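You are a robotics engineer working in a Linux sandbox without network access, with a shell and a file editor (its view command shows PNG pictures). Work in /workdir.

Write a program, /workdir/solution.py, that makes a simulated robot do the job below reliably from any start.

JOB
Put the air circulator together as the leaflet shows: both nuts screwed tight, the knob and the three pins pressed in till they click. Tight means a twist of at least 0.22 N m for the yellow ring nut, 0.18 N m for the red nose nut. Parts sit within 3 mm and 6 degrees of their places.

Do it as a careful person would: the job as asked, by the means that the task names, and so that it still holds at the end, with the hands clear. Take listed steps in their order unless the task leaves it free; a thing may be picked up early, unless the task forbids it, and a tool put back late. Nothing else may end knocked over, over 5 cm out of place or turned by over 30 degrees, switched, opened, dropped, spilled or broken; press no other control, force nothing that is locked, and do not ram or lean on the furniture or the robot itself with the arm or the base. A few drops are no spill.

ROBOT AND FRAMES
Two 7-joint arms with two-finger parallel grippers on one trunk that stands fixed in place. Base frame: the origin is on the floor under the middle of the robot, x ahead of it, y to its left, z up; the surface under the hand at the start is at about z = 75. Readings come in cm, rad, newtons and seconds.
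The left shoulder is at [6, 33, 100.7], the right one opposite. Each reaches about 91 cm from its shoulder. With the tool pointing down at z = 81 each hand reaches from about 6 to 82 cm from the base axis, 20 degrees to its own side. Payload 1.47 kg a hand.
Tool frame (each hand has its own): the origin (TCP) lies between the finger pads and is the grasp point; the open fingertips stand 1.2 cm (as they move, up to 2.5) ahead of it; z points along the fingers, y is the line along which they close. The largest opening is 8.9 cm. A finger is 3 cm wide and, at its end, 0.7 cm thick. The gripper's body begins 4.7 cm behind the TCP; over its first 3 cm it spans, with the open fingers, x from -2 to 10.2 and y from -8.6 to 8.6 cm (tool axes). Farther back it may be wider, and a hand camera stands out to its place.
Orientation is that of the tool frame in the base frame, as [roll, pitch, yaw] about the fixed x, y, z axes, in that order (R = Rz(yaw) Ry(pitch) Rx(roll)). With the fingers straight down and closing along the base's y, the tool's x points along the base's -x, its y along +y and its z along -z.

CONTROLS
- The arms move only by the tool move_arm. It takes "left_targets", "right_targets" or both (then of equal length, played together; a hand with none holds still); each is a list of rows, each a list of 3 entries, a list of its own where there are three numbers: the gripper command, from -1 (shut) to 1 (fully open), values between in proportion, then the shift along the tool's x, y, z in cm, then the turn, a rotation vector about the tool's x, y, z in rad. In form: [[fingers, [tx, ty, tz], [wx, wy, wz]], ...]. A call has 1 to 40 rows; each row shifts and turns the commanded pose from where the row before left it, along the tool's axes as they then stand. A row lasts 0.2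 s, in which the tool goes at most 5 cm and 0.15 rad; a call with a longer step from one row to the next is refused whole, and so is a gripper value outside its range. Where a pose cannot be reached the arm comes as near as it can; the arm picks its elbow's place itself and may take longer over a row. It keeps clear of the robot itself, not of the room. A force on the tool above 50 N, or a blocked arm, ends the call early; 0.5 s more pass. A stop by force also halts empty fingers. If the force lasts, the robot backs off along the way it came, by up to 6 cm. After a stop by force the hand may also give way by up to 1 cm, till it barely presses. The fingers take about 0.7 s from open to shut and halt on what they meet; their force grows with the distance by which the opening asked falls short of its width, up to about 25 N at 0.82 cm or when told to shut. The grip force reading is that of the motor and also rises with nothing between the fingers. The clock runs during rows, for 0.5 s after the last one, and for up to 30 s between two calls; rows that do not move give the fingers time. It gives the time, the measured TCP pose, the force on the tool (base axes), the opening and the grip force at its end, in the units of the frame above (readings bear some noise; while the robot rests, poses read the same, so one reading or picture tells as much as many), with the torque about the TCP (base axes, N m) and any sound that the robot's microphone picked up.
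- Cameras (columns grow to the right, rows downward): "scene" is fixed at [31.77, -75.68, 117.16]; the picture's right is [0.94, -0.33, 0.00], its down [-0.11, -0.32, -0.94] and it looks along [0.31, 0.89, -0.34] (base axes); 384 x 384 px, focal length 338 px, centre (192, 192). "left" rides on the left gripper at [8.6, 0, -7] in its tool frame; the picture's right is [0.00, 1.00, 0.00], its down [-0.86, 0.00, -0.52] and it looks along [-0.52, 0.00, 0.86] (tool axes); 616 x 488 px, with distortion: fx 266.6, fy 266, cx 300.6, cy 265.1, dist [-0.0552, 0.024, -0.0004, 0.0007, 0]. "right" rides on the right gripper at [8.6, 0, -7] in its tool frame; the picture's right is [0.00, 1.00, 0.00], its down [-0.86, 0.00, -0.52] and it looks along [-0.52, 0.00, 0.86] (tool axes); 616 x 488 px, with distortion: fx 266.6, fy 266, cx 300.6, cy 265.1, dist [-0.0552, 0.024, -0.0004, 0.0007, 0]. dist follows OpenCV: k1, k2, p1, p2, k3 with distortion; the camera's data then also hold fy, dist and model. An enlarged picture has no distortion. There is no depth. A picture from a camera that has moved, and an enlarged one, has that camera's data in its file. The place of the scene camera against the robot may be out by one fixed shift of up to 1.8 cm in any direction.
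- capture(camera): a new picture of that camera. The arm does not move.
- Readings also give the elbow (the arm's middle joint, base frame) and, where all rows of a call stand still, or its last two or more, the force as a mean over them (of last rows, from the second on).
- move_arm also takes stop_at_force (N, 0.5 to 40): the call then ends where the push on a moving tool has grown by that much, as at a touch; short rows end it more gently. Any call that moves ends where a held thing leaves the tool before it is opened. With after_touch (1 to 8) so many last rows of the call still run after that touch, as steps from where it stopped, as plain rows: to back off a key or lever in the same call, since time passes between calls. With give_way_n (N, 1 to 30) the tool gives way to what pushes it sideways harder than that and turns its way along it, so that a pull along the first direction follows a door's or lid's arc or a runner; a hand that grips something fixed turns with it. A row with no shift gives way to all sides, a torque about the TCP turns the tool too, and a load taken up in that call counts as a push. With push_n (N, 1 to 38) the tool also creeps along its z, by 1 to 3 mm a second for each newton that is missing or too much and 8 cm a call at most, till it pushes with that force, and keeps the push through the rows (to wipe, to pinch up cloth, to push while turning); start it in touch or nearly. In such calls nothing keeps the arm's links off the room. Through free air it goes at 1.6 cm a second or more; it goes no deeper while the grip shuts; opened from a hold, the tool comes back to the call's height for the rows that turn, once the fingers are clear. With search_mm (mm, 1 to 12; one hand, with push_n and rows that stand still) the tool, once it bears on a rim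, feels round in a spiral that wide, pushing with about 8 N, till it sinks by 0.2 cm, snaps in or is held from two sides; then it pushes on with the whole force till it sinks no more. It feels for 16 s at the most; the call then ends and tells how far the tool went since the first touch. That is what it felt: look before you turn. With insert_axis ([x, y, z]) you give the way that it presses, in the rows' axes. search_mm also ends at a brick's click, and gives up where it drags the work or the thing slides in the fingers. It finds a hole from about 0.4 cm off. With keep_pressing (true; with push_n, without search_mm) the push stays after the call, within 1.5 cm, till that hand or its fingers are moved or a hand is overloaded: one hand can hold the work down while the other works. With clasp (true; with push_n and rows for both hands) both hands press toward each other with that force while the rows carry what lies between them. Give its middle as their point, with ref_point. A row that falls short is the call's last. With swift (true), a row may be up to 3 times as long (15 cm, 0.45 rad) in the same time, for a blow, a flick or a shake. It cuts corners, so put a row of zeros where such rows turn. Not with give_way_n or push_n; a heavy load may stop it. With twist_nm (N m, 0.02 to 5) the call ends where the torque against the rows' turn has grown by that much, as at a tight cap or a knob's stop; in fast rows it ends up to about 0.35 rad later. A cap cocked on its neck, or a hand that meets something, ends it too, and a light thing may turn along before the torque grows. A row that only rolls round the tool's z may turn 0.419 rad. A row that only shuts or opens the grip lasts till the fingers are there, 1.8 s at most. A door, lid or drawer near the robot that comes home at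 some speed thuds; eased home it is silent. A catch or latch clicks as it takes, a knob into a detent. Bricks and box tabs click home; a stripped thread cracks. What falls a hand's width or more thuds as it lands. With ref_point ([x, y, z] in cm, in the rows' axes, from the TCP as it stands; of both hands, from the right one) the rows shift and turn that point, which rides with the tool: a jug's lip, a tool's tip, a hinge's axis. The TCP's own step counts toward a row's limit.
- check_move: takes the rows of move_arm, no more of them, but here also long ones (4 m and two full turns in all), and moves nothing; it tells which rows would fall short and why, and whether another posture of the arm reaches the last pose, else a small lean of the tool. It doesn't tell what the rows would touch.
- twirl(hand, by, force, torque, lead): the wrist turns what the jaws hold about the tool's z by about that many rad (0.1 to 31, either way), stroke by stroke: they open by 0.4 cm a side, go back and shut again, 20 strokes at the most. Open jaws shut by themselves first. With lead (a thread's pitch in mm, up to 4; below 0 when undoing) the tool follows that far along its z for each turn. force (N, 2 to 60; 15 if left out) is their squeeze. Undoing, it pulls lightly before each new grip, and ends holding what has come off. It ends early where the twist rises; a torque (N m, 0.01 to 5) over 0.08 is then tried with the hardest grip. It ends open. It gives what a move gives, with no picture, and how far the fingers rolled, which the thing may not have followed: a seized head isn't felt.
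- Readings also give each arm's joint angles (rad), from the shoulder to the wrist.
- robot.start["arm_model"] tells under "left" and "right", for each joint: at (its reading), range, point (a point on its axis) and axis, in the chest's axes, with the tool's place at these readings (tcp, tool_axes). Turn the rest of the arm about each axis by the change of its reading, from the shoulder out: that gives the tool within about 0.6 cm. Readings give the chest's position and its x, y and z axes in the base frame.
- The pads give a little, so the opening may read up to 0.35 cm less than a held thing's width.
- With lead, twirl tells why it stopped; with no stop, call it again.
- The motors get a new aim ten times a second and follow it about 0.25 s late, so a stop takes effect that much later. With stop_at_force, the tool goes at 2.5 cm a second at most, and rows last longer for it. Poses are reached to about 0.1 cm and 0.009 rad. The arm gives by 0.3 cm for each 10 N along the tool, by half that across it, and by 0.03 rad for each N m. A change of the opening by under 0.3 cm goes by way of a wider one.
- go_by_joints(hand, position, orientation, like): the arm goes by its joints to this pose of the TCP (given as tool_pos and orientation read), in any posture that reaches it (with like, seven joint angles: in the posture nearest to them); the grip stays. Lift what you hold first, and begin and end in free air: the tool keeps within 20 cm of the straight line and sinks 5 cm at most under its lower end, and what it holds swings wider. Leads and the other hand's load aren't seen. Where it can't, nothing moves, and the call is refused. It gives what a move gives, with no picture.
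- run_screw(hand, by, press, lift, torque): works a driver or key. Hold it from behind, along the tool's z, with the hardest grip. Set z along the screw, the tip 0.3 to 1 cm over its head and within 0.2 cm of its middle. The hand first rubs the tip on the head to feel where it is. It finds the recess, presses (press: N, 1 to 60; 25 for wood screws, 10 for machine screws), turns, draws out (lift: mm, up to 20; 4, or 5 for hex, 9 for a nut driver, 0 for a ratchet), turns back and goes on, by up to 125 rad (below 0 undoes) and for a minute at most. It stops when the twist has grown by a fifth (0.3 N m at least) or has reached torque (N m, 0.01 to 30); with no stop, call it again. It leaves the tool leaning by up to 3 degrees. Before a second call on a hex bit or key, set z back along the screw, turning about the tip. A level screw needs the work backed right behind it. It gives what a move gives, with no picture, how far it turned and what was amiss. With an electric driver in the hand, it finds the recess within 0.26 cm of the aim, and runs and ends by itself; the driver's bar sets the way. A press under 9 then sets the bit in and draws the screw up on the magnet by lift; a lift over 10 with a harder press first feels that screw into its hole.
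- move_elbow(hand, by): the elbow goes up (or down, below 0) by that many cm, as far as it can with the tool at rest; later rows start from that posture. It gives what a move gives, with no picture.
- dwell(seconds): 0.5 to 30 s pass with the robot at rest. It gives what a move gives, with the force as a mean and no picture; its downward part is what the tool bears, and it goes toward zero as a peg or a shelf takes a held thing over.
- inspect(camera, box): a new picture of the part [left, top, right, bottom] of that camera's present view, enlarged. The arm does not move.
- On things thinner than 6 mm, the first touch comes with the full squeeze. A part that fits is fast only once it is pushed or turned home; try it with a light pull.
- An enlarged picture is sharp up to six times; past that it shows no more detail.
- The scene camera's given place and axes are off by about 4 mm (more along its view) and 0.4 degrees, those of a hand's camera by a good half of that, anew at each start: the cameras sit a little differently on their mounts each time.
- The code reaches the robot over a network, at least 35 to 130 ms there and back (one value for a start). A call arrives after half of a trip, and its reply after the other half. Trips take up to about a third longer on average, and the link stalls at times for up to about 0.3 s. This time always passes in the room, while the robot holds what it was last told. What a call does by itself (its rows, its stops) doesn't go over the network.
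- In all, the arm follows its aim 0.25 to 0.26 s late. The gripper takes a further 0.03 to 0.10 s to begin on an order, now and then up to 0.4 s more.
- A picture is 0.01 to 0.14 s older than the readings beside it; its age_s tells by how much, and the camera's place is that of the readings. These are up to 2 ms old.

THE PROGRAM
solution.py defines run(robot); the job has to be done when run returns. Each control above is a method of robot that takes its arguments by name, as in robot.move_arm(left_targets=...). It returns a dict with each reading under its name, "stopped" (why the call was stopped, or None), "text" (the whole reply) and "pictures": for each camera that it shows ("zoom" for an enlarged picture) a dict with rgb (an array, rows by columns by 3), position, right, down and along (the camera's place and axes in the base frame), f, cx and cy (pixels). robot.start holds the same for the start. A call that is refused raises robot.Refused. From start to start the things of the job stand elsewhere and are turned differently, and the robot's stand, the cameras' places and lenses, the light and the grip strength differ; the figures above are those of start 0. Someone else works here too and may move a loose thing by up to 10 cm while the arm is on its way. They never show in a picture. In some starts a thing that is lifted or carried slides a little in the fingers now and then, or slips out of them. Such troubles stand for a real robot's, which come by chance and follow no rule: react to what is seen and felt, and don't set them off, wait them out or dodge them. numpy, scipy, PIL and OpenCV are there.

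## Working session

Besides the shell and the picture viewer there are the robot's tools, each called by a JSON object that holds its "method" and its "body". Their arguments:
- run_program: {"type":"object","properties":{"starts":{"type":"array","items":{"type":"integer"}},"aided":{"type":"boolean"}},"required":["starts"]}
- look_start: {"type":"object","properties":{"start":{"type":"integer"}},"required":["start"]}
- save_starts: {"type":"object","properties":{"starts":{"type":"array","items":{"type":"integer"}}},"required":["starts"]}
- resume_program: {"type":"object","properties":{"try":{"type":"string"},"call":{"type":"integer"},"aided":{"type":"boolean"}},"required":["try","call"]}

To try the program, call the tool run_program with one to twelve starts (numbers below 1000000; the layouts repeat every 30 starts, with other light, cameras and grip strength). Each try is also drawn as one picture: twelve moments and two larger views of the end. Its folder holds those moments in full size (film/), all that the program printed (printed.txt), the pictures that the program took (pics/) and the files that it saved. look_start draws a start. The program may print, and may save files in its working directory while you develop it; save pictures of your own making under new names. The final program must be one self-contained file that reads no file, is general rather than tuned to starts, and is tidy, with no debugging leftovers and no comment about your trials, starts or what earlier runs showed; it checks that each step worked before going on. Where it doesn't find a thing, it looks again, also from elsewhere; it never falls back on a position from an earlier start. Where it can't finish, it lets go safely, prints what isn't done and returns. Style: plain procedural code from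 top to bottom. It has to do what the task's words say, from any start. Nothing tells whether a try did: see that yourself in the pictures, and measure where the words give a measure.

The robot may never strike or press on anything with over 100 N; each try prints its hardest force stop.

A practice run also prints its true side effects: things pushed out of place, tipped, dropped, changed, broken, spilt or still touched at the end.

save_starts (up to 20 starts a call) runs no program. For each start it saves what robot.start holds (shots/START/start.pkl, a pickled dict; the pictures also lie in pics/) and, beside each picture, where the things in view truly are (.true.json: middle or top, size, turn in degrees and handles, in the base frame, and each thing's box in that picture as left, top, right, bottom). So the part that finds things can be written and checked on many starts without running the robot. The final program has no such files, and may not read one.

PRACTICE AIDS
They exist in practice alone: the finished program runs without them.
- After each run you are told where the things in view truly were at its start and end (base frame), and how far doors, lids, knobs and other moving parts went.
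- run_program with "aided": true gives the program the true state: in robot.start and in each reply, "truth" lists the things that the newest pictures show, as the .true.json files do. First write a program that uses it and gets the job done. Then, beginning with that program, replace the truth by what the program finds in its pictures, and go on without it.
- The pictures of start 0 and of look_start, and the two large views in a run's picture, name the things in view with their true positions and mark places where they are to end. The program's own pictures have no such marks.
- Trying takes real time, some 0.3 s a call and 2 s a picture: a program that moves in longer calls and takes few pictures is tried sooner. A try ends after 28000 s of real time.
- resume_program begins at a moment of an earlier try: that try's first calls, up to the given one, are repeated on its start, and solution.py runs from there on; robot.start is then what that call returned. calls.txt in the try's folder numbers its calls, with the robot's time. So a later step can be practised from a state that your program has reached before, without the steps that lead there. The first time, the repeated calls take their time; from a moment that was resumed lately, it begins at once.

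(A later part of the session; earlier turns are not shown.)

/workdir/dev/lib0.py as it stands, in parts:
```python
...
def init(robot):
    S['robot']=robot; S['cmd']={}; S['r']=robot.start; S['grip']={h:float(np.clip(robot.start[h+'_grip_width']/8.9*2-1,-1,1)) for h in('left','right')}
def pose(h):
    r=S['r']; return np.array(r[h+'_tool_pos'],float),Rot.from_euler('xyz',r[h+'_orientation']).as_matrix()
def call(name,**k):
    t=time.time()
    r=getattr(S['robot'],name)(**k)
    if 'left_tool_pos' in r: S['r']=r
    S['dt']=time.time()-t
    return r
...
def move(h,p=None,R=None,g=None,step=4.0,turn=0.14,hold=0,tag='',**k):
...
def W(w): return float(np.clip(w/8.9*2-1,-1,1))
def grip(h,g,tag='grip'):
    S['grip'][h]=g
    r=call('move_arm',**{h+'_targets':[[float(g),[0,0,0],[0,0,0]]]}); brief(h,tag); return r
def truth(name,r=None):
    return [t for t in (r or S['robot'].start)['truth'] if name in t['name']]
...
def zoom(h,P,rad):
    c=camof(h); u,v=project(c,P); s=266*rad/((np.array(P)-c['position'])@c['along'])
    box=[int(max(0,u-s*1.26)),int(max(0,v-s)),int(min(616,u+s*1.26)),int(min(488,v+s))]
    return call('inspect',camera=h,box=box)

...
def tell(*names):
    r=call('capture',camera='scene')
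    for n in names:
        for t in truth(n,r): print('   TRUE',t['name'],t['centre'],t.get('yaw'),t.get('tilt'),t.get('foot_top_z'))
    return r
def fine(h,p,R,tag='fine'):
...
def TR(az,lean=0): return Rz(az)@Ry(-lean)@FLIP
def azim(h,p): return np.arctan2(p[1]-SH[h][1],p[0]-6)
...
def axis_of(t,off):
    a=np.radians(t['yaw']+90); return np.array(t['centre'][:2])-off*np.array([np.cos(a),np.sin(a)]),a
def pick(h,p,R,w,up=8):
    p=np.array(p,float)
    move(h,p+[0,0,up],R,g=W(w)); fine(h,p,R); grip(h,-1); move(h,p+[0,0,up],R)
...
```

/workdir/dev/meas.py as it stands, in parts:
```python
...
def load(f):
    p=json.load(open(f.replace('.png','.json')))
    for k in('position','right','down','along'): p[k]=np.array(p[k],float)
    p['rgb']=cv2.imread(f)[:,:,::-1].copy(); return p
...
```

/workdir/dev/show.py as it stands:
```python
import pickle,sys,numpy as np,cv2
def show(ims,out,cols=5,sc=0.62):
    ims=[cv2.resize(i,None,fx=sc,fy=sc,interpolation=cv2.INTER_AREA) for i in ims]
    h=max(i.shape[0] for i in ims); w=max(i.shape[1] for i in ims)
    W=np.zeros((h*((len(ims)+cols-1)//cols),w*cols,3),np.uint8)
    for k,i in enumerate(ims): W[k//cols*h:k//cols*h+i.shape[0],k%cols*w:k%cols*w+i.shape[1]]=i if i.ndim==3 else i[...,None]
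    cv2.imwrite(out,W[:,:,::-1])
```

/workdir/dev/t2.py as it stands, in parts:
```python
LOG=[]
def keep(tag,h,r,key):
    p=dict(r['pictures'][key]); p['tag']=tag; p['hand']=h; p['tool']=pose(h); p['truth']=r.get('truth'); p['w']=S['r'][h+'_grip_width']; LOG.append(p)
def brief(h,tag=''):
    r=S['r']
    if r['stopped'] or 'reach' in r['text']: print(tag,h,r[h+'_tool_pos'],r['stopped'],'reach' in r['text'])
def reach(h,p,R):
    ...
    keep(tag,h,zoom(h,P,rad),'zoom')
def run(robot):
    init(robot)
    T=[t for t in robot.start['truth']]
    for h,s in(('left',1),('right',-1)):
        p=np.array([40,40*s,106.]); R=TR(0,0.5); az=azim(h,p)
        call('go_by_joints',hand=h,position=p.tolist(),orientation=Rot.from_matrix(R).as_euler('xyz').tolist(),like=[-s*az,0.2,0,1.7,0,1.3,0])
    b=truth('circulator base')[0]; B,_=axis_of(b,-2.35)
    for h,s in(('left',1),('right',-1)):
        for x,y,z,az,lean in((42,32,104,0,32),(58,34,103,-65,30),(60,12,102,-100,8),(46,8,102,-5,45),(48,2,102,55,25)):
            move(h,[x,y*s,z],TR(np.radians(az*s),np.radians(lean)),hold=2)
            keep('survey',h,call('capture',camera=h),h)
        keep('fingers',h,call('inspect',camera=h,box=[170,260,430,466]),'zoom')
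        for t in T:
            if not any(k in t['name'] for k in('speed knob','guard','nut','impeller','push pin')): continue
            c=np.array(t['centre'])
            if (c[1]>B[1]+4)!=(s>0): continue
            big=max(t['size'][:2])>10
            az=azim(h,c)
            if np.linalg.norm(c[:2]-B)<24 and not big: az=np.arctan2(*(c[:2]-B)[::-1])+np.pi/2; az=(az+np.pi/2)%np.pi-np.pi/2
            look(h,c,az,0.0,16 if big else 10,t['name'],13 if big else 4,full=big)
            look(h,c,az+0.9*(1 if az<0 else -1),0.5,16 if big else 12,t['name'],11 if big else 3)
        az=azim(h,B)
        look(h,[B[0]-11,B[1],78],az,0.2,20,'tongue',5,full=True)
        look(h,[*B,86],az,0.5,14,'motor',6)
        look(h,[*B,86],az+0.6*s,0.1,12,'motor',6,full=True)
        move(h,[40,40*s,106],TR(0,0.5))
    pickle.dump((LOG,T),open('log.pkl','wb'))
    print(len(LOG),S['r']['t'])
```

View /tmp/a.png

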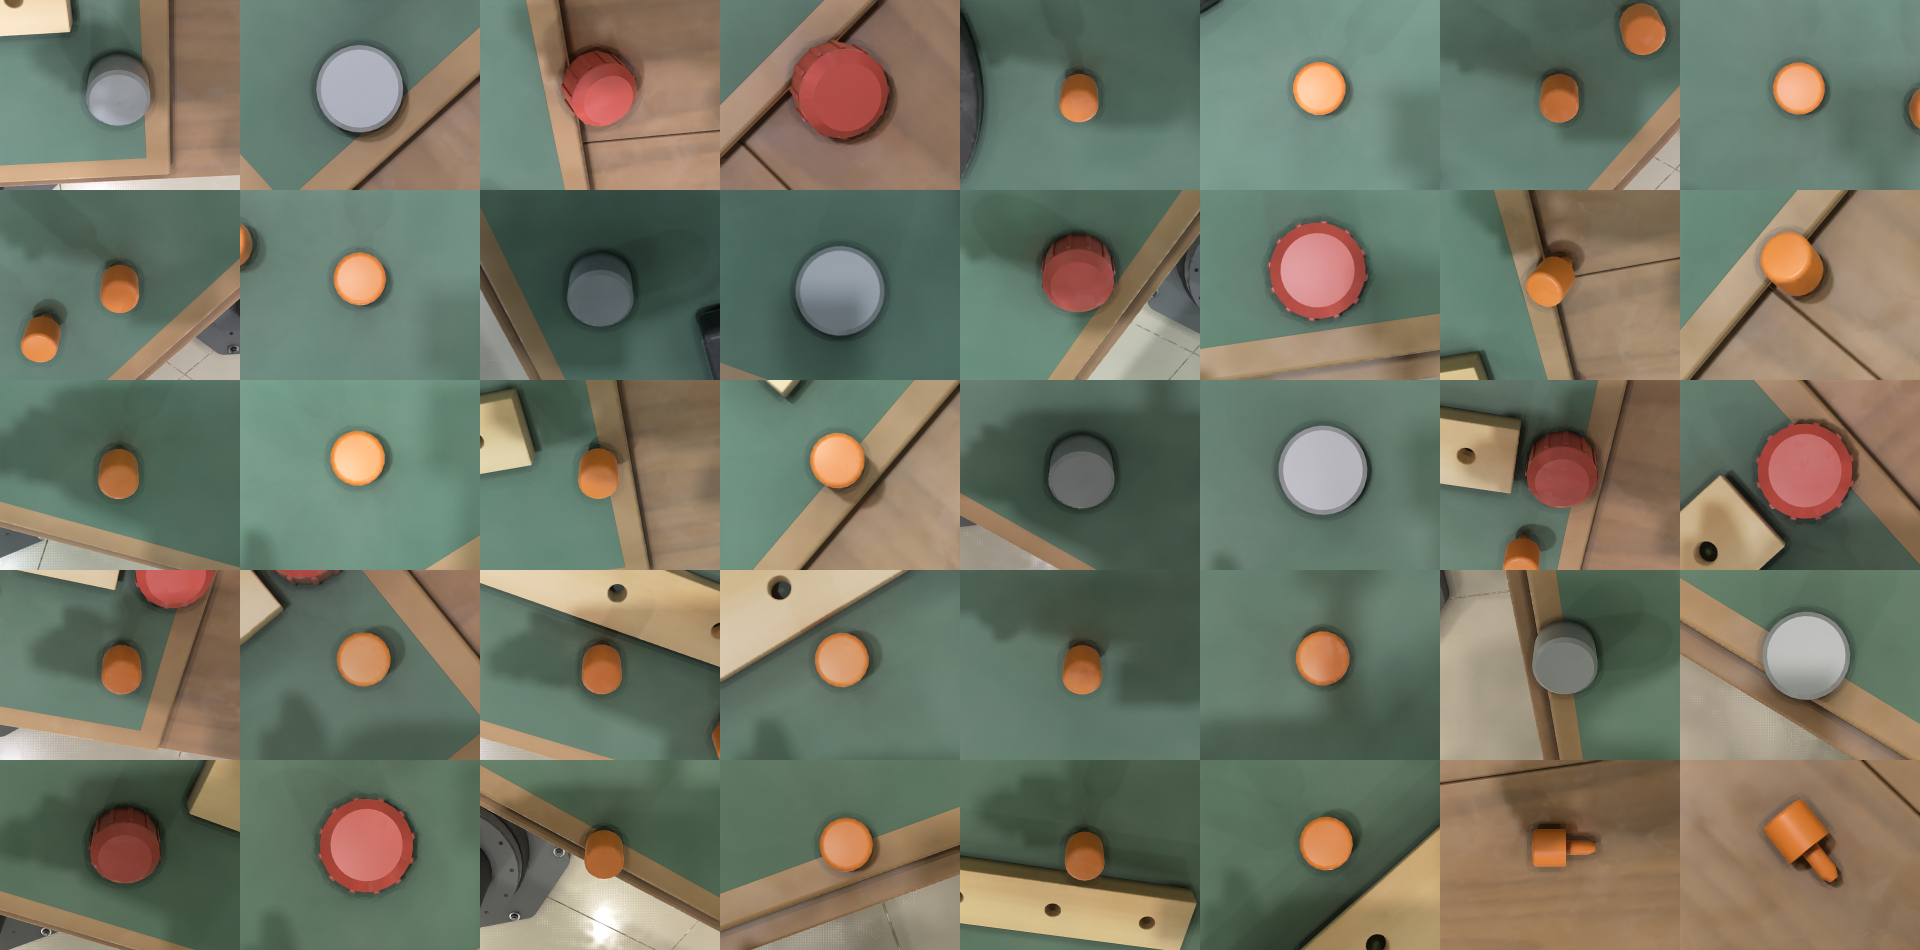

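View /tmp/b.png

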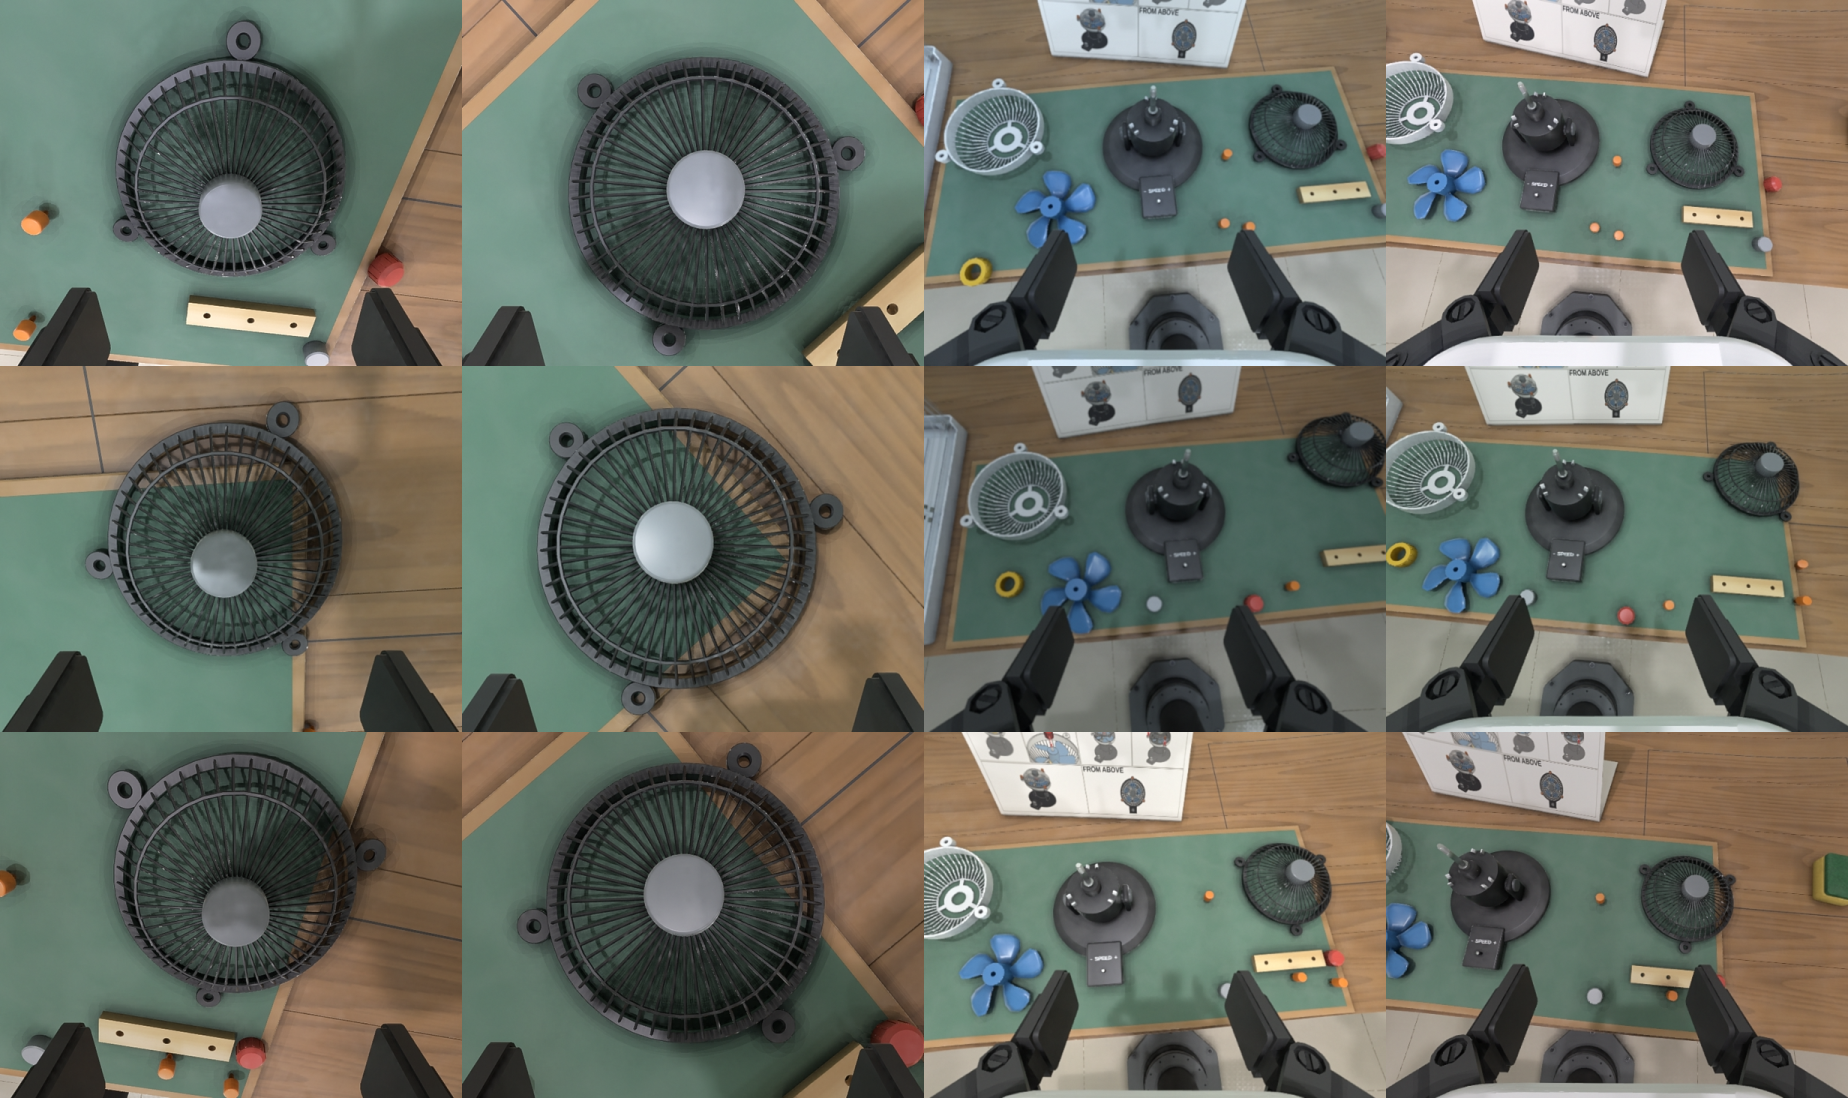

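```bash
cd /workdir; cat > dev/cal.py <<'E'
import pickle,numpy as np,cv2,time,itertools
from scipy.spatial.transform import Rotation as Rot
from scipy.optimize import least_squares
def mkview(p,half=0.5):
    K=np.array([[p['f'],0,p['cx']-half],[0,p.get('fy',p['f']),p['cy']-half],[0,0,1]])
    rgb=cv2.undistort(p['rgb'],K,np.array(p['dist'],float)) if 'dist' in p else p['rgb']
    pos,R=p['tool']
    A=np.array([p['right'],p['down'],p['along']],float)
    return dict(rgb=rgb,K=K,eye=np.array(p['position'],float),axes=Rot.from_matrix(A).as_matrix(),tool=(pos,R),tag=p['tag'],hand=p['hand'],truth=p.get('truth'),w=p.get('w'))
def corrected(v,m):
    R=v['tool'][1]
    return v['eye']+R@m[:3], v['axes']@Rot.from_rotvec(R@m[3:]).as_matrix().T
def calibrate(views,verbose=False):
    sift=cv2.SIFT_create(contrastThreshold=0.01,enable_precise_upscale=True)
    F=[]
    for v in views:
        k,d=sift.detectAndCompute(cv2.cvtColor(v['rgb'],cv2.COLOR_RGB2GRAY),None)
        uv=np.array([q.pt+(1,) for q in k]); F.append((uv@np.linalg.inv(v['K']).T,d))
    pairs=[]
    for i,j in itertools.combinations(range(len(views)),2):
        m=[a for a,b in cv2.BFMatcher().knnMatch(F[i][1],F[j][1],k=2) if a.distance<0.8*b.distance]
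        if m: pairs.append((i,j,F[i][0][[a.queryIdx for a in m]],F[j][0][[a.trainIdx for a in m]]))
    def miss(m):
        C=[corrected(v,m) for v in views]; out=[]
        for i,j,a,b in pairs:
            a=a@C[i][1]; b=b@C[j][1]; t=C[j][0]-C[i][0]
            na,nb=np.cross(t,a),np.cross(t,b)
            out.append(266*np.sum(na*b,1)/np.sqrt(np.sum(na**2+nb**2,1)))
        return np.concatenate(out)
    m=np.zeros(6); prior=np.array([0.3]*3+[0.006]*3)
    for s in (3,1,0.4):
        good=np.abs(miss(m))<3*s
        r=least_squares(lambda m:np.r_[miss(m)[good],0.3*m/prior],m,loss='cauchy',f_scale=s,x_scale=prior); m=r.x
    sd=np.sqrt(np.diag(np.linalg.inv(r.jac.T@r.jac)))*0.3
    if verbose: print(good.sum(),len(good),'rms %.2f'%np.std(miss(m)[good]),np.round(m[:3],3),np.round(np.degrees(m[3:]),3),'sd',np.round(sd[:3],3),np.round(np.degrees(sd[3:]),3))
    return m
if __name__=='__main__':
  for s in (1,6,9,12):
    L,T=pickle.load(open(f'/workdir/runs/017_start{s}/log.pkl','rb'))
    for h in('left','right'):
        V=[mkview(p) for p in L if p['hand']==h and 'dist' in p]
        t=time.time(); print(s,h)
        calibrate(V[:5],1); calibrate(V[5:],1); calibrate(V,1)
  print(time.time()-t)
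E
python3 dev/cal.py
```

```text
1 left
383 1872 rms 0.44 [-0.385 -0.161  0.21 ] [ 0.062 -0.107  0.187] sd [0.017 0.023 0.038] [0.031 0.02  0.025]
91 918 rms 0.56 [-0.397  0.049  0.158] [ 0.289 -0.106  0.152] sd [0.052 0.046 0.168] [0.064 0.069 0.048]
778 5489 rms 0.49 [-0.333 -0.119  0.12 ] [ 0.119 -0.127  0.157] sd [0.011 0.012 0.021] [0.018 0.015 0.015]
1 right
452 1864 rms 0.44 [ 0.06   0.067 -0.409] [ 0.003 -0.007 -0.04 ] sd [0.016 0.012 0.026] [0.018 0.013 0.019]
25 384 rms 0.53 [-2.183  2.784 -0.027] [-3.151 -0.768 -2.77 ] sd [0.076 0.126 0.3  ] [0.135 0.113 0.12 ]
607 4412 rms 0.44 [ 0.086  0.091 -0.432] [ 0.047 -0.018 -0.066] sd [0.011 0.01  0.02 ] [0.014 0.012 0.015]
6 left
413 1859 rms 0.45 [0.126 0.049 0.402] [ 0.043 -0.122  0.25 ] sd [0.014 0.025 0.034] [0.033 0.016 0.024]
82 861 rms 0.56 [0.146 0.333 1.232] [ 0.109 -0.206  0.029] sd [0.041 0.043 0.168] [0.044 0.064 0.052]
723 5230 rms 0.45 [0.12  0.113 0.391] [ 0.113 -0.106  0.294] sd [0.009 0.012 0.02 ] [0.016 0.014 0.015]
6 right
337 1711 rms 0.51 [-0.413  0.1    0.234] [-0.06  -0.199  0.072] sd [0.018 0.015 0.036] [0.02  0.019 0.021]
11 313 rms 0.19 [ 3.093e+00 -5.237e+00 -5.000e-03] [-1.682 -5.566 -2.344] sd [0.235 0.201 0.3  ] [0.108 0.355 0.082]
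508 4118 rms 0.45 [-0.427  0.1    0.219] [-0.067 -0.185  0.078] sd [0.012 0.012 0.027] [0.015 0.017 0.017]
9 left
539 2109 rms 0.41 [ 0.179 -0.183  0.071] [ 0.075  0.217 -0.128] sd [0.013 0.01  0.027] [0.016 0.009 0.017]
109 1085 rms 0.48 [ 0.268 -0.181  0.225] [-0.02   0.241 -0.185] sd [0.063 0.043 0.163] [0.066 0.097 0.044]
945 6393 rms 0.44 [ 0.206 -0.126  0.148] [ 0.127  0.153 -0.11 ] sd [0.01  0.011 0.019] [0.012 0.015 0.013]
9 right
475 1884 rms 0.95 [-0.109  0.019  0.133] [ 0.19  -0.029 -0.114] sd [0.02  0.023 0.034] [0.027 0.021 0.02 ]
33 393 rms 0.52 [ 4.500e-02 -1.985e+00  1.000e-03] [-1.474 -0.841 -2.508] sd [0.121 0.185 0.296] [0.151 0.142 0.163]
611 4490 rms 0.47 [-0.134 -0.009  0.122] [ 0.156  0.003 -0.126] sd [0.015 0.017 0.027] [0.019 0.021 0.015]
12 left
394 1558 rms 0.42 [-0.168 -0.083  0.082] [-0.155  0.145  0.027] sd [0.012 0.016 0.033] [0.023 0.011 0.021]
88 879 rms 0.67 [0.002 1.501 1.882] [ 0.897 -0.121  0.288] sd [0.091 0.1   0.358] [0.122 0.135 0.081]
709 4816 rms 0.44 [-0.176 -0.064  0.068] [-0.121  0.155  0.023] sd [0.01 0.01 0.02] [0.013 0.011 0.014]
12 right
368 1666 rms 0.41 [-0.201 -0.12  -0.179] [0.131 0.087 0.031] sd [0.017 0.015 0.035] [0.023 0.012 0.02 ]
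23 316 rms 0.54 [-1.225  0.55   0.01 ] [-2.332 -0.65  -1.599] sd [0.094 0.175 0.3  ] [0.101 0.087 0.148]
504 4105 rms 0.42 [-0.178 -0.104 -0.218] [0.162 0.089 0.002] sd [0.011 0.011 0.026] [0.016 0.01  0.013]
7.50066876411438
```

```bash
cd /workdir; cat > dev/data.py <<'E'
import sys; sys.path.insert(0,'/workdir/dev')
from cal import *
from show import show
import os
def loadrun(d):
    f=f'/workdir/runs/{d}/views.pkl'
    if os.path.exists(f): return pickle.load(open(f,'rb'))
    L,T=pickle.load(open(f'/workdir/runs/{d}/log.pkl','rb'))
    V=[dict(mkview(p),full='dist' in p) for p in L]
    for h in('left','right'):
        m=calibrate([v for v in V if v['hand']==h and v['full']])
        for v in V:
            if v['hand']==h: v['eye'],v['axes']=corrected(v,m)
    pickle.dump((V,T),open(f,'wb')); return V,T
def proj(v,P):
    q=(np.asarray(P,float)-v['eye'])@v['axes'].T@v['K'].T
    return q[...,:2]/q[...,2:]
def ortho(v,c,rad,z,res,img=None):
    n=int(rad/res); a=np.arange(-n,n+1)*res
    X,Y=np.meshgrid(c[0]-a,c[1]-a,indexing='ij')
    uv=proj(v,np.stack([X,Y,0*X+z],-1)).astype(np.float32)
    return cv2.remap(v['rgb'] if img is None else img,uv[...,0],uv[...,1],cv2.INTER_LINEAR)
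E
cat > /tmp/c.py <<'E'
import sys; sys.path.insert(0,'/workdir/dev')
from data import *
import matplotlib
E
python3 /tmp/c.py; cat > /tmp/c.py <<'E'
import sys; sys.path.insert(0,'/workdir/dev')
from data import *
np.set_printoptions(precision=2,suppress=True,linewidth=200)
def ft(c): 
    l=np.log(np.asarray(c,float)+8); return np.stack([l[...,0]-l[...,1],l[...,2]-l[...,1],l.mean(-1)],-1)
for s in (1,6,9,12):
    V,T=loadrun(f'017_start{s}')
    b=[t for t in T if 'circulator' in t['name']][0]; B=np.array(b['centre'][:2])+[2.37,0]
    for h in('left','right'):
        S=[v for v in V if v['hand']==h and v['tag']=='survey']
        G=[]
        for v in S:
            f=ft(v['rgb']).reshape(-1,3); g=f[(f[:,0]<-0.15)&(f[:,1]<0.05)&(f[:,2]>3.9)]
            G.append(np.median(g,0))
        G=np.array(G); print(s,h,'board',np.median(G,0),'sd',G.std(0))
        g=np.median(G,0); out={}
        P=[(t['name'].split()[-2 if 'nut' in t['name'] else -1],np.array([*t['centre'][:2],t['foot_top_z'][1]])+([1.8,0,0] if 'ring' in t['name'] else [0,1,0] if 'imp' in t['name'] else 0)) for t in T if any(k in t['name'] for k in('speed knob','nut','impeller','push pin'))]
        P+=[('rack',[B[0]-13,B[1]-35,77]),('wood',[B[0]+19,B[1]-25,75]),('border',[B[0]-22.4,B[1]-8,75.9]),('disc',[B[0]-6,B[1]-6,77])]
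        for n,p in P:
            for v in S:
                u=proj(v,p)
                if 5<u[0]<610 and 5<u[1]<295: out.setdefault(n,[]).append(ft(cv2.getRectSubPix(v['rgb'],(3,3),tuple(map(float,u))).mean((0,1)))-g)
        print('   ',' '.join(f"{n}{np.median(o,0)}" for n,o in out.items()).replace('  ',' '))
E
python3 /tmp/c.py
```

```text
1 left board [-0.3  -0.04  4.68] sd [0.   0.   0.05]
    impeller[-0.12 0.4  0.23] ring[ 0.4 -0.66 0.29] pin[ 0.7 -0.51 0.21] rack[ 0.36 -0.16 0.57] wood[ 0.44 -0.17 0.15] border[ 0.43 -0.18 0.13] disc[ 0.22 0.13 -0.28]
1 right board [-0.21 -0.08  4.84] sd [0.   0.   0.06]
    impeller[-0.23 0.43 0.15] knob[0.19 0.14 0.34] nose[ 0.98 -0.01 -0.12] pin[ 0.64 -0.41 0.24] rack[ 0.33 -0.13 0.5 ] wood[ 0.44 -0.16 0.07] border[ 0.42 -0.15 0.09] disc[ 0.21 0.15 -0.19]
6 left board [-0.28 -0.08  4.51] sd [0.   0.   0.01]
    impeller[-0.06 0.37 0.28] knob[0.2 0.15 0.46] ring[ 0.42 -0.66 0.28] nose[1.03 0.02 0.08] pin[ 0.73 -0.59 0.17] rack[ 0.36 -0.16 0.47] wood[ 0.44 -0.18 0.05] border[ 0.45 -0.18 0.17] disc[ 0.22 0.14 -0.3 ]
6 right board [-0.26 -0.12  4.78] sd [0.   0.   0.08]
    impeller[-0.23 0.44 0.08] knob[0.19 0.15 0.43] ring[ 0.39 -0.75 0.17] nose[0.85 0.08 0.19] pin[ 0.64 -0.34 0.18] rack[ 0.34 -0.15 0.48] wood[ 0.44 -0.15 0.11] border[ 0.42 -0.12 0.16] disc[ 0.22 0.14 -0.17]
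9 left board [-0.22 -0.13  4.88] sd [0.   0.   0.05]
    impeller[-0.1  0.39 0.27] knob[0.2 0.14 0.38] ring[ 0.34 -0.79 0.3 ] pin[ 0.65 -0.47 0.19] wood[ 0.44 -0.16 0.09] border[ 0.42 -0.13 0.2 ] disc[ 0.22 0.13 -0.28]
9 right board [-0.2  -0.11  4.72] sd [0.   0.   0.05]
    knob[0.2 0.14 0.43] nose[0.76 0.09 0.22] pin[ 0.6 -0.35 0.2 ] rack[ 0.31 -0.13 0.46] wood[ 0.44 -0.14 0.06] border[ 0.44 -0.17 0.22] disc[ 0.22 0.15 -0.09]
12 left board [-0.2  -0.18  4.55] sd [0.   0.   0.03]
    impeller[-0.16 0.42 0.17] knob[0.2 0.15 0.45] ring[ 0.42 -0.75 0.32] nose[1.01 0.02 0.02] pin[ 0.75 -0.63 0.12] rack[ 0.37 -0.16 0.46] wood[ 0.45 -0.17 0.01] border[ 0.43 -0.17 0.15] disc[ 0.22 0.14 -0.29]
12 right board [-0.21 -0.18  4.73] sd [0.   0.   0.06]
    knob[0.2 0.15 0.43] nose[0.85 0.08 0.13] pin[ 0.67 -0.36 0.18] rack[ 0.34 -0.13 0.47] wood[ 0.44 -0.16 0.01] border[ 0.42 -0.13 0.13] disc[ 0.22 0.16 -0.1 ]Traceback (most recent call last):
  File "/tmp/c.py", line 3, in <module>
    import matplotlib
ModuleNotFoundError: No module named 'matplotlib'
```

```bash
cd /workdir; python3 - <<'E'
s=open('dev/t2.py').read()
s=s[:s.index('def run(')]+'''
def lookcam(h,P,az,lean,dist,tag,rad,row=-0.25):
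    R=TR(az,lean); d=R@(np.array([-.515,0,.857])+row*np.array([-.857,0,-.515])); d/=np.linalg.norm(d)
    p=np.array(P)-dist*d-R@[8.6,0,-7]
    move(h,p,R,hold=2); keep(tag,h,zoom(h,P,rad),'zoom')
def run(robot):
    init(robot)
    T=[t for t in robot.start['truth']]
    for h,s in(('left',1),('right',-1)):
        p=np.array([36,42*s,108.]); R=TR(-0.6*s,0.8); az=azim(h,p)
        call('go_by_joints',hand=h,position=p.tolist(),orientation=Rot.from_matrix(R).as_euler('xyz').tolist(),like=[-s*az,0.2,0,1.7,0,1.3,-0.6])
        print(S['r'][h+'_joint angles'])
    b=truth('circulator base')[0]; B,_=axis_of(b,-2.35)
    key=tuple(np.round(truth('speed knob')[0]['centre'][:2]).astype(int))
    for h,s in(('left',1),('right',-1)):
        keep('park',h,call('capture',camera=h),h)
    for h,s in(('left',1),('right',-1)):
        for x,y,z,az,lean in((50,32,105,0,32),(60,24,104,-60,30),(48,8,104,-5,45),(52,4,104,50,25)):
            move(h,[x,y*s,z],TR(np.radians(az*s),np.radians(lean)),hold=2)
            keep('survey',h,call('capture',camera=h),h)
        P=[B[0]-10.3,B[1],77.9]; az=azim(h,P)
        for a,l,row in((1.4,0,0),(0,0.7,-0.1),(-1.4,0,0),(-1.4,0.6,-0.3)):
            lookcam(h,P,az+a,l,27,'text',3.5,row)
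        move(h,[B[0]-8,B[1]+14*s,100],TR(0,0.6),hold=2)
        keep('fingers',h,call('inspect',camera=h,box=[170,260,430,466]),'zoom')
        move(h,[36,42*s,108],TR(-0.6*s,0.8))
    if key==(58,-13):
        h='left'; R=TR(-0.3); move(h,[64,14,97],R,hold=3); out=[]
        for ax in range(3):
            for sg in (1,-1):
                for i in range(10):
                    d=np.zeros(3); d[ax]=0.03*sg
                    r=call('move_arm',left_targets=[[1,d.tolist(),[0,0,0]]]); out.append(r['left_tool_pos']+r['left_orientation']+r['left_joint angles'])
        for i in range(12):
            r=call('move_arm',left_targets=[[1,[0,0,0.25],[0,0,0]]]); out.append(r['left_tool_pos']+r['left_orientation']+r['left_joint angles'])
        for i in range(4):
            r=call('move_arm',left_targets=[[1,[0,0,0],[0,0,0]]]); out.append(r['left_tool_pos']+r['left_orientation']+r['left_joint angles'])
        rng=np.random.default_rng(0)
        for k in range(8):
            goal=np.array([64,14,97])+rng.uniform(-2,2,3)
            for i in range(6):
                p,Q=pose(h); r=call('move_arm',left_targets=[[1,(Q.T@(goal-p)).tolist(),Rot.from_matrix(Q.T@R).as_rotvec().clip(-.05,.05).tolist()]])
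                p,Q=pose(h); out.append(list(p-goal)+list(Rot.from_matrix(Q@R.T).as_rotvec())+r['left_joint angles'])
        np.savetxt('steps.txt',out,fmt='%.3f')
    elif key==(46,-26):
        h='right'
        for t in truth('push pin'):
          c=np.array(t['centre'][:2])
          for k,L in enumerate((0,0.45,0,0.45)):
            R=TR(0.3+0.4*k,L); off=-R[:,2]*2.5+R[:,0]*(0.6 if L else 0)+[0,0,-0.9 if L else -1.3]
            p=np.array([*c,78.55])+off
            pick(h,p,R,3.2,4); fine(h,p+[1,0,0.5],R)
            move(h,p+[1,0,-0.3],R,step=0.1,stop_at_force=1.5); q=pose(h)[0]; grip(h,W(3.2)); move(h,p+[1,0,6],R)
            r=call('capture',camera='scene'); u=min(truth('push pin',r),key=lambda u:np.linalg.norm(u['centre'][:2]-c)); print('pin',L,np.round(q-p,2),u['centre'],u['tilt'])
            c=np.array(u['centre'][:2])
            if u['tilt']>5: break
    elif key==(50,-18):
        h='right'
        c,_=axis_of(truth('black front')[0],1.15)
        move(h,[45,c[1],100],TR(0,1.2))
        lookcam(h,[*c,78.5],0,1.35,30,'side front',10)
        lookcam(h,[*c,78.5],0,1.35,30,'side front',5)
        move(h,[40,c[1],100],TR(0,1.2))
        lookcam(h,[B[0]-13,B[1]-33,77],0.0,1.1,25,'side rack',7)
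        move(h,[36,-42,108],TR(0.6,0.8))
        h='left'; move(h,[40,25,100],TR(0,1.2))
        c,_=axis_of(truth('rear')[0],1.15)
        lookcam(h,[*c,78.5],0.2,1.3,32,'side rear',10)
        c,_=axis_of(truth('impeller')[0],.45)
        lookcam(h,[*c,78],0,1.3,26,'side imp',7)
        lookcam(h,[*B,87],-0.3,1.5,30,'side motor',6)
        lookcam(h,[B[0]-12,B[1],78],-0.3,1.3,26,'side tongue',5)
        move(h,[36,42,108],TR(-0.6,0.8))
    else:
        for h in('left','right'):
            az=azim(h,B)
            for a in(0,0.8): lookcam(h,[*B,91],az+a,0.3,17,'shaft',4,row=-0.23)
            lookcam(h,[B[0]-12.1,B[1],78.8],az,0.3,26,'stem',3,row=-0.23)
            move(h,[36,42 if h=='left' else -42,108],TR(0,0.8))
    pickle.dump((LOG,T),open('log.pkl','wb'))
    print(len(LOG),S['r']['t'])
'''
s=s.replace("if r['stopped'] or 'reach'","if 'reach'")
open('dev/t3.py','w').write(s)
E
cat dev/lib0.py dev/t3.py > solution.py; python3 -c "import solution"
```

```text
(no output)
```

{"method": "run_program", "body": {"starts": [0,7,13,14], "aided": true}}

```text
start 0: the program ran to its end; ended at 176 s after 167 calls; force stops 0; side effects: none; picture: runs/018_start0/film.png
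truly, at the start (base frame, cm): air circulator base middle [64.6, 11.0, 83.6], turned -90.0 degrees; white rear guard middle [72.3, 34.2, 78.2], turned -88.0 degrees; blue impeller middle [50.9, 34.2, 77.4], turned -71.0 degrees; black front guard middle [72.5, -19.0, 78.6], turned -90.0 degrees; grey speed knob middle [58.2, -13.4, 76.8], turned -72.0 degrees; yellow ring nut middle [47.8, 49.5, 76.6], turned -73.0 degrees; red nose nut middle [50.1, -18.0, 76.9], turned -70.0 degrees; orange push pin middle [48.8, -4.8, 77.2], turned 164.0 degrees; orange push pin middle [59.2, -30.7, 77.2], turned -127.0 degrees; orange push pin middle [57.5, -21.7, 77.2], turned -142.0 degrees; green work board middle [64.0, 11.0, 76.0], turned -90.0 degrees
truly, at the end (base frame, cm): air circulator base middle [64.6, 11.0, 83.6], turned -90.0 degrees; white rear guard middle [72.3, 34.2, 78.2], turned -88.0 degrees; blue impeller middle [50.9, 34.2, 77.4], turned -71.0 degrees; black front guard middle [72.5, -19.0, 78.6], turned -90.0 degrees; grey speed knob middle [58.2, -13.4, 76.8], turned -72.0 degrees; yellow ring nut middle [47.8, 49.5, 76.6], turned -73.0 degrees; red nose nut middle [50.1, -18.0, 76.9], turned -70.0 degrees; orange push pin middle [48.8, -4.8, 77.2], turned 164.0 degrees; orange push pin middle [59.2, -30.7, 77.2], turned -127.0 degrees; orange push pin middle [57.5, -21.7, 77.2], turned -142.0 degrees; green work board middle [64.0, 11.0, 76.0], turned -90.0 degrees; air circulator leaflet middle [97.8, 0.3, 88.3], turned -92.0 degrees
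truly, parts that move: base tier left door turns from 0 (shut) to 150 (open) degrees: 0 at the start, 0 to 0 on the way, 0 at the end; base tier left side panel turns from 0 (shut) to 90 (open) degrees: 90 at the start, 90 to 90 on the way, 90 at the end; base tier door frame turns from 0 (shut) to 90 (open) degrees: 90 at the start, 90 to 90 on the way, 90 at the end; base tier front snap bead slides from 0 (shut) to 4 (open) mm: 0 at the start, 0 to 0 on the way, 0 at the end; base tier right door turns from 0 (shut) to 150 (open) degrees: 0 at the start, 0 to 0 on the way, 0 at the end
[-0.805, -0.834, -0.023, 2.597, 0.803, 1.326, -1.602]
[-0.805, -0.834, -0.024, 2.597, 0.803, 1.33, -1.602]
20 175.9

start 7: the program ran to its end; ended at 227 s after 180 calls; force stops 0; side effects: none; picture: runs/018_start7/film.png
truly, at the start (base frame, cm): air circulator base middle [64.1, 6.8, 83.6], turned -90.0 degrees; white rear guard middle [72.2, 36.8, 78.2], turned -90.0 degrees; blue impeller middle [55.4, 25.9, 77.4], turned -90.0 degrees; black front guard middle [71.8, -26.9, 78.6], turned -171.0 degrees; grey speed knob middle [46.0, -25.5, 76.8], turned -167.0 degrees; yellow ring nut middle [55.0, 38.0, 76.6], turned -36.0 degrees; red nose nut middle [63.9, -8.3, 76.9], turned 62.0 degrees; orange push pin middle [49.2, 0.9, 77.2], turned 4.0 degrees; orange push pin middle [53.3, -11.7, 77.2], turned 101.0 degrees; orange push pin middle [56.9, -18.5, 77.2], turned -120.0 degrees; green work board middle [63.5, 6.8, 76.0], turned -90.0 degrees; base tier left door middle [58.6, 53.7, 87.1], turned to 0.0 degrees (shut 0.0, open 150.0)
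truly, at the end (base frame, cm): air circulator base middle [64.1, 6.8, 83.6], turned -90.0 degrees; white rear guard middle [72.2, 36.8, 78.2], turned -90.0 degrees; blue impeller middle [55.4, 25.9, 77.4], turned -90.0 degrees; black front guard middle [71.8, -26.9, 78.6], turned -171.0 degrees; grey speed knob middle [46.0, -25.5, 76.8], turned -167.0 degrees; yellow ring nut middle [55.0, 38.0, 76.6], turned -36.0 degrees; red nose nut middle [63.9, -8.3, 76.9], turned 62.0 degrees; orange push pin middle [53.5, 0.8, 77.2], turned 4.0 degrees; orange push pin middle [57.4, -11.7, 77.2], turned 101.0 degrees; orange push pin middle [60.8, -18.3, 77.2], turned -120.0 degrees; green work board middle [63.5, 6.8, 76.0], turned -90.0 degrees; base tier left door middle [58.6, 53.7, 87.1], turned to 0.0 degrees (shut 0.0, open 150.0); base tier left side panel middle [46.0, 73.8, 87.2], turned to 90.0 degrees (shut 0.0, open 90.0); base tier door frame middle [69.5, 53.7, 84.6], turned to 90.0 degrees (shut 0.0, open 90.0)
truly, parts that move: base tier left door turns from 0 (shut) to 150 (open) degrees: 0 at the start, 0 to 0 on the way, 0 at the end; base tier left side panel turns from 0 (shut) to 90 (open) degrees: 90 at the start, 90 to 90 on the way, 90 at the end; base tier door frame turns from 0 (shut) to 90 (open) degrees: 90 at the start, 90 to 90 on the way, 90 at the end; base tier left snap bead slides from 0 (shut) to 4 (open) mm: 0 at the start, 0 to 0 on the way, 0 at the end; base tier front snap bead slides from 0 (shut) to 4 (open) mm: 0 at the start, 0 to 0 on the way, 0 at the end; base tier right door turns from 0 (shut) to 150 (open) degrees: 0 at the start, 0 to 0 on the way, 0 at the end
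[-0.803, -0.834, -0.024, 2.595, 0.801, 1.326, -1.6]
[-0.805, -0.836, -0.024, 2.599, 0.805, 1.326, -1.602]
pin 0 [ 1.12  0.13 -0.05] [50.3, 1.0, 77.2] 0
pin 0.45 [ 1.18 -0.07  0.04] [51.5, 1.0, 77.2] 0
pin 0 [ 1.08 -0.15  0.02] [52.6, 0.8, 77.2] 0
pin 0.45 [ 0.96 -0.02  0.04] [53.5, 0.8, 77.2] 0
pin 0 [1.04 0.09 0.01] [54.3, -11.6, 77.2] 0
pin 0.45 [ 1.06 -0.12  0.03] [55.4, -11.8, 77.2] 0
pin 0 [ 0.89 -0.08  0.04] [56.3, -11.9, 77.2] 0
pin 0.45 [1.13 0.08 0.07] [57.4, -11.7, 77.2] 0
pin 0 [1.06 0.06 0.03] [58.0, -18.4, 77.2] 0
pin 0.45 [1.   0.03 0.01] [58.9, -18.4, 77.2] 0
pin 0 [0.92 0.   0.  ] [59.8, -18.5, 77.2] 0
pin 0.45 [1.02 0.07 0.05] [60.8, -18.3, 77.2] 0
20 226.3

start 13: the program ran to its end; ended at 87 s after 61 calls; force stops 0; side effects: none; picture: runs/018_start13/film.png
truly, at the start (base frame, cm): air circulator base middle [64.2, 4.5, 83.6], turned -90.0 degrees; white rear guard middle [72.2, 34.5, 78.2], turned -90.0 degrees; blue impeller middle [55.4, 23.5, 77.4], turned -90.0 degrees; black front guard middle [74.6, -33.5, 78.6], turned -32.0 degrees; grey speed knob middle [49.8, -17.6, 76.8], turned -15.0 degrees; yellow ring nut middle [46.2, 42.5, 76.6], turned 58.0 degrees; red nose nut middle [46.2, -31.0, 76.9], turned 42.0 degrees; orange push pin middle [50.0, -10.2, 77.2], turned -178.0 degrees; orange push pin middle [49.6, -37.1, 77.2], turned 150.0 degrees; orange push pin middle [46.2, -8.9, 77.2], turned -60.0 degrees; green work board middle [63.6, 4.5, 76.0], turned -90.0 degrees
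truly, at the end (base frame, cm): air circulator base middle [64.2, 4.5, 83.6], turned -90.0 degrees; white rear guard middle [72.2, 34.5, 78.2], turned -90.0 degrees; blue impeller middle [55.4, 23.5, 77.4], turned -90.0 degrees; black front guard middle [74.6, -33.5, 78.6], turned -32.0 degrees; grey speed knob middle [49.8, -17.6, 76.8], turned -15.0 degrees; yellow ring nut middle [46.2, 42.5, 76.6], turned 58.0 degrees; red nose nut middle [46.2, -31.0, 76.9], turned 42.0 degrees; orange push pin middle [50.0, -10.2, 77.2], turned -178.0 degrees; orange push pin middle [49.6, -37.1, 77.2], turned 150.0 degrees; orange push pin middle [46.2, -8.9, 77.2], turned -60.0 degrees; green work board middle [63.6, 4.5, 76.0], turned -90.0 degrees; base tier left door middle [61.0, 52.8, 87.1], turned to 0.0 degrees (shut 0.0, open 150.0)
truly, parts that move: base tier left door turns from 0 (shut) to 150 (open) degrees: 0 at the start, 0 to 0 on the way, 0 at the end; base tier left side panel turns from 0 (shut) to 90 (open) degrees: 90 at the start, 90 to 90 on the way, 90 at the end; base tier door frame turns from 0 (shut) to 90 (open) degrees: 90 at the start, 90 to 90 on the way, 90 at the end; base tier left snap bead slides from 0 (shut) to 4 (open) mm: 0 at the start, 0 to 0 on the way, 0 at the end; base tier front snap bead slides from 0 (shut) to 4 (open) mm: 0 at the start, 0 to 0 on the way, 0 at the end; base tier right door turns from 0 (shut) to 150 (open) degrees: 0 at the start, 0 to 0 on the way, 0 at the end
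[-0.805, -0.831, -0.024, 2.595, 0.803, 1.33, -1.607]
[-0.806, -0.834, -0.023, 2.597, 0.805, 1.328, -1.607]
 right [50.32, -34.56, 88.77] None True
 right [51.18, -34.67, 86.69] None True
 right [39.3, -32.12, 93.38] None True
 left [37.14, 19.55, 89.76] None True
27 86.8

start 14: the program ran to its end; ended at 86 s after 56 calls; force stops 0; side effects: none; picture: runs/018_start14/film.png
truly, at the start (base frame, cm): air circulator base middle [63.6, 11.0, 83.6], turned -90.0 degrees; white rear guard middle [71.4, 41.0, 78.2], turned -90.0 degrees; blue impeller middle [54.8, 29.9, 77.4], turned -90.0 degrees; black front guard middle [71.7, -19.0, 78.6], turned -90.0 degrees; grey speed knob middle [51.5, -34.8, 75.9], turned -171.0 degrees; yellow ring nut middle [50.6, 41.9, 76.6], turned 140.0 degrees; red nose nut middle [57.1, -11.7, 76.9], turned 23.0 degrees; orange push pin middle [54.5, -29.7, 77.2], turned 143.0 degrees; orange push pin middle [47.6, 7.1, 77.2], turned 13.0 degrees; orange push pin middle [62.4, -2.6, 77.2], turned -79.0 degrees; green work board middle [63.0, 11.0, 76.0], turned -90.0 degrees
truly, at the end (base frame, cm): air circulator base middle [63.6, 11.0, 83.6], turned -90.0 degrees; white rear guard middle [71.4, 41.0, 78.2], turned -90.0 degrees; blue impeller middle [54.8, 29.9, 77.4], turned -90.0 degrees; black front guard middle [71.7, -19.0, 78.6], turned -90.0 degrees; grey speed knob middle [51.5, -34.8, 75.9], turned -171.0 degrees; yellow ring nut middle [50.6, 41.9, 76.6], turned 140.0 degrees; red nose nut middle [57.1, -11.7, 76.9], turned 23.0 degrees; orange push pin middle [54.5, -29.7, 77.2], turned 143.0 degrees; orange push pin middle [47.6, 7.1, 77.2], turned 13.0 degrees; orange push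 pin middle [62.4, -2.6, 77.2], turned -79.0 degrees
truly, parts that move: base tier left door turns from 0 (shut) to 150 (open) degrees: 0 at the start, 0 to 0 on the way, 0 at the end; base tier front snap bead slides from 0 (shut) to 4 (open) mm: 0 at the start, 0 to 0 on the way, 0 at the end; base tier left side panel turns from 0 (shut) to 90 (open) degrees: 90 at the start, 90 to 90 on the way, 90 at the end; base tier door frame turns from 0 (shut) to 90 (open) degrees: 90 at the start, 90 to 90 on the way, 90 at the end; base tier right door turns from 0 (shut) to 150 (open) degrees: 0 at the start, 0 to 0 on the way, 0 at the end
[-0.805, -0.833, -0.021, 2.594, 0.801, 1.33, -1.6]
[-0.805, -0.836, -0.023, 2.599, 0.805, 1.326, -1.606]
26 85.7
```

```bash
cd /workdir; python3 - <<'E'
import numpy as np
np.set_printoptions(precision=2,suppress=True,linewidth=220)
A=np.loadtxt('runs/018_start0/steps.txt')
c,s=np.cos(-.3),np.sin(-.3); R=np.array([[c,s,0],[s,-c,0],[0,0,-1]])
D=(A[:76,:3]-[64,14,97])@R
for k in range(3):
    for a in range(3): print('xyz'[k],'xyz'[a],D[20*k:20*k+20,a])
print('descent'); print(D[60:76].T)
print((A[:20,6:]-A[0,6:]).T*1000)
E=A[76:].reshape(8,6,-1)
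print(np.linalg.norm(E[...,:2],axis=2)); print(np.linalg.norm(E[...,3:6],axis=2)*1000)
E
```

```text
x x [-0.02 -0.02 -0.02 -0.01  0.09  0.09  0.09  0.09  0.17  0.17  0.17  0.19  0.16  0.16  0.17  0.16  0.07  0.08 -0.03 -0.12]
x y [-0.14 -0.04 -0.04 -0.04  0.09  0.08  0.08  0.08  0.06  0.05  0.05 -0.04  0.05  0.04  0.04 -0.06  0.03  0.04  0.01 -0.05]
x z [ 0.14  0.16  0.16  0.06  0.04  0.04  0.04  0.04  0.07  0.06  0.06 -0.08 -0.07 -0.07  0.03  0.03 -0.07 -0.06 -0.07 -0.05]
y x [-0.11 -0.09 -0.08 -0.1  -0.09 -0.09  0.01 -0.02 -0.02 -0.1  -0.09 -0.09 -0.01 -0.02 -0.01 -0.   -0.   -0.   -0.06 -0.05]
y y [-0.02  0.12  0.08  0.19  0.18  0.18  0.2   0.29  0.28  0.29  0.29  0.3   0.28  0.29  0.18  0.19  0.19  0.19  0.02  0.03]
y z [-0.02 -0.01  0.09 -0.03 -0.03 -0.03  0.09  0.09  0.09 -0.02 -0.01 -0.01  0.    0.    0.    0.    0.    0.   -0.01  0.01]
z x [-0.05 -0.06 -0.05 -0.05 -0.05 -0.06 -0.06 -0.06 -0.04 -0.03 -0.03 -0.05 -0.06 -0.08 -0.15 -0.15 -0.15 -0.04 -0.05 -0.05]
z y [ 0.03 -0.08 -0.07 -0.07 -0.07 -0.06 -0.07 -0.07  0.02  0.02  0.01  0.01  0.02  0.02  0.02  0.02  0.02  0.13  0.12  0.12]
z z [0.   0.13 0.11 0.11 0.11 0.24 0.23 0.23 0.2  0.34 0.32 0.23 0.24 0.24 0.13 0.13 0.12 0.13 0.04 0.04]
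descent
[[-0.06 -0.11 -0.2  -0.11 -0.09 -0.09 -0.1  -0.11 -0.12 -0.09 -0.1  -0.08 -0.08 -0.08 -0.08 -0.08]
 [ 0.06  0.08  0.06  0.14  0.04  0.07  0.02  0.14 -0.01 -0.1  -0.05 -0.04 -0.05 -0.05 -0.05 -0.05]
 [ 0.28  0.55  0.73  0.97  1.28  1.51  1.73  1.97  2.19  2.49  2.78  3.1   3.06  3.07  3.07  3.07]]
[[  0.   0.   0.   0.  -4.  -4.  -4.  -4.  -7.  -7.  -7. -11.  -9.  -9.  -7.  -9.  -4.  -4.   0.   3.]
 [  0.   0.   0.   0.  -4.  -2.  -2.  -2.  -6.  -6.  -6.  -4.  -4.  -6.  -6.  -6.  -2.  -2.   0.   1.]
 [  0.   0.   0.   0.   2.   2.   2.   2.   4.   4.   4.   4.   4.   4.   4.   4.   0.   2.  -1.  -3.]
 [  0.   0.   0.  -1.  -8.  -8.  -8.  -8. -15. -15. -15. -17. -17. -17. -15. -15. -10. -10.  -5.   2.]
 [  0.   0.   0.  -1.   0.   0.   0.   0.   2.   2.   2.   2.   2.   2.   2.   2.   0.   0.  -1.  -1.]
 [  0.   0.   0.   3.   5.   5.   5.   5.   7.   7.   7.  10.  10.  10.   7.   7.   7.   7.   5.   3.]
 [  0.   1.   1.   1.   5.   5.   5.   5.   7.   7.   7.   5.   7.   7.   7.   5.   5.   5.   3.   1.]]
[[0.08 0.15 0.05 0.02 0.07 0.06]
 [0.18 0.09 0.05 0.09 0.07 0.03]
 [0.32 0.13 0.04 0.09 0.1  0.1 ]
 [0.13 0.08 0.2  0.03 0.17 0.05]
 [0.38 0.28 0.15 0.06 0.07 0.03]
 [0.1  0.11 0.05 0.08 0.03 0.05]
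 [0.14 0.14 0.06 0.08 0.06 0.06]
 [0.1  0.19 0.12 0.06 0.05 0.08]]
[[2.45 1.   1.   9.11 2.24 1.  ]
 [3.74 9.27 2.24 9.17 8.   2.45]
 [2.24 2.24 2.24 2.24 7.21 4.47]
 [7.62 5.39 4.12 4.12 5.   5.  ]
 [8.06 4.12 5.83 4.12 7.68 6.08]
 [6.56 6.4  7.87 8.31 4.9  7.  ]
 [6.71 6.16 9.43 3.   3.16 5.  ]
 [7.   2.83 2.24 2.24 9.43 6.  ]]
```

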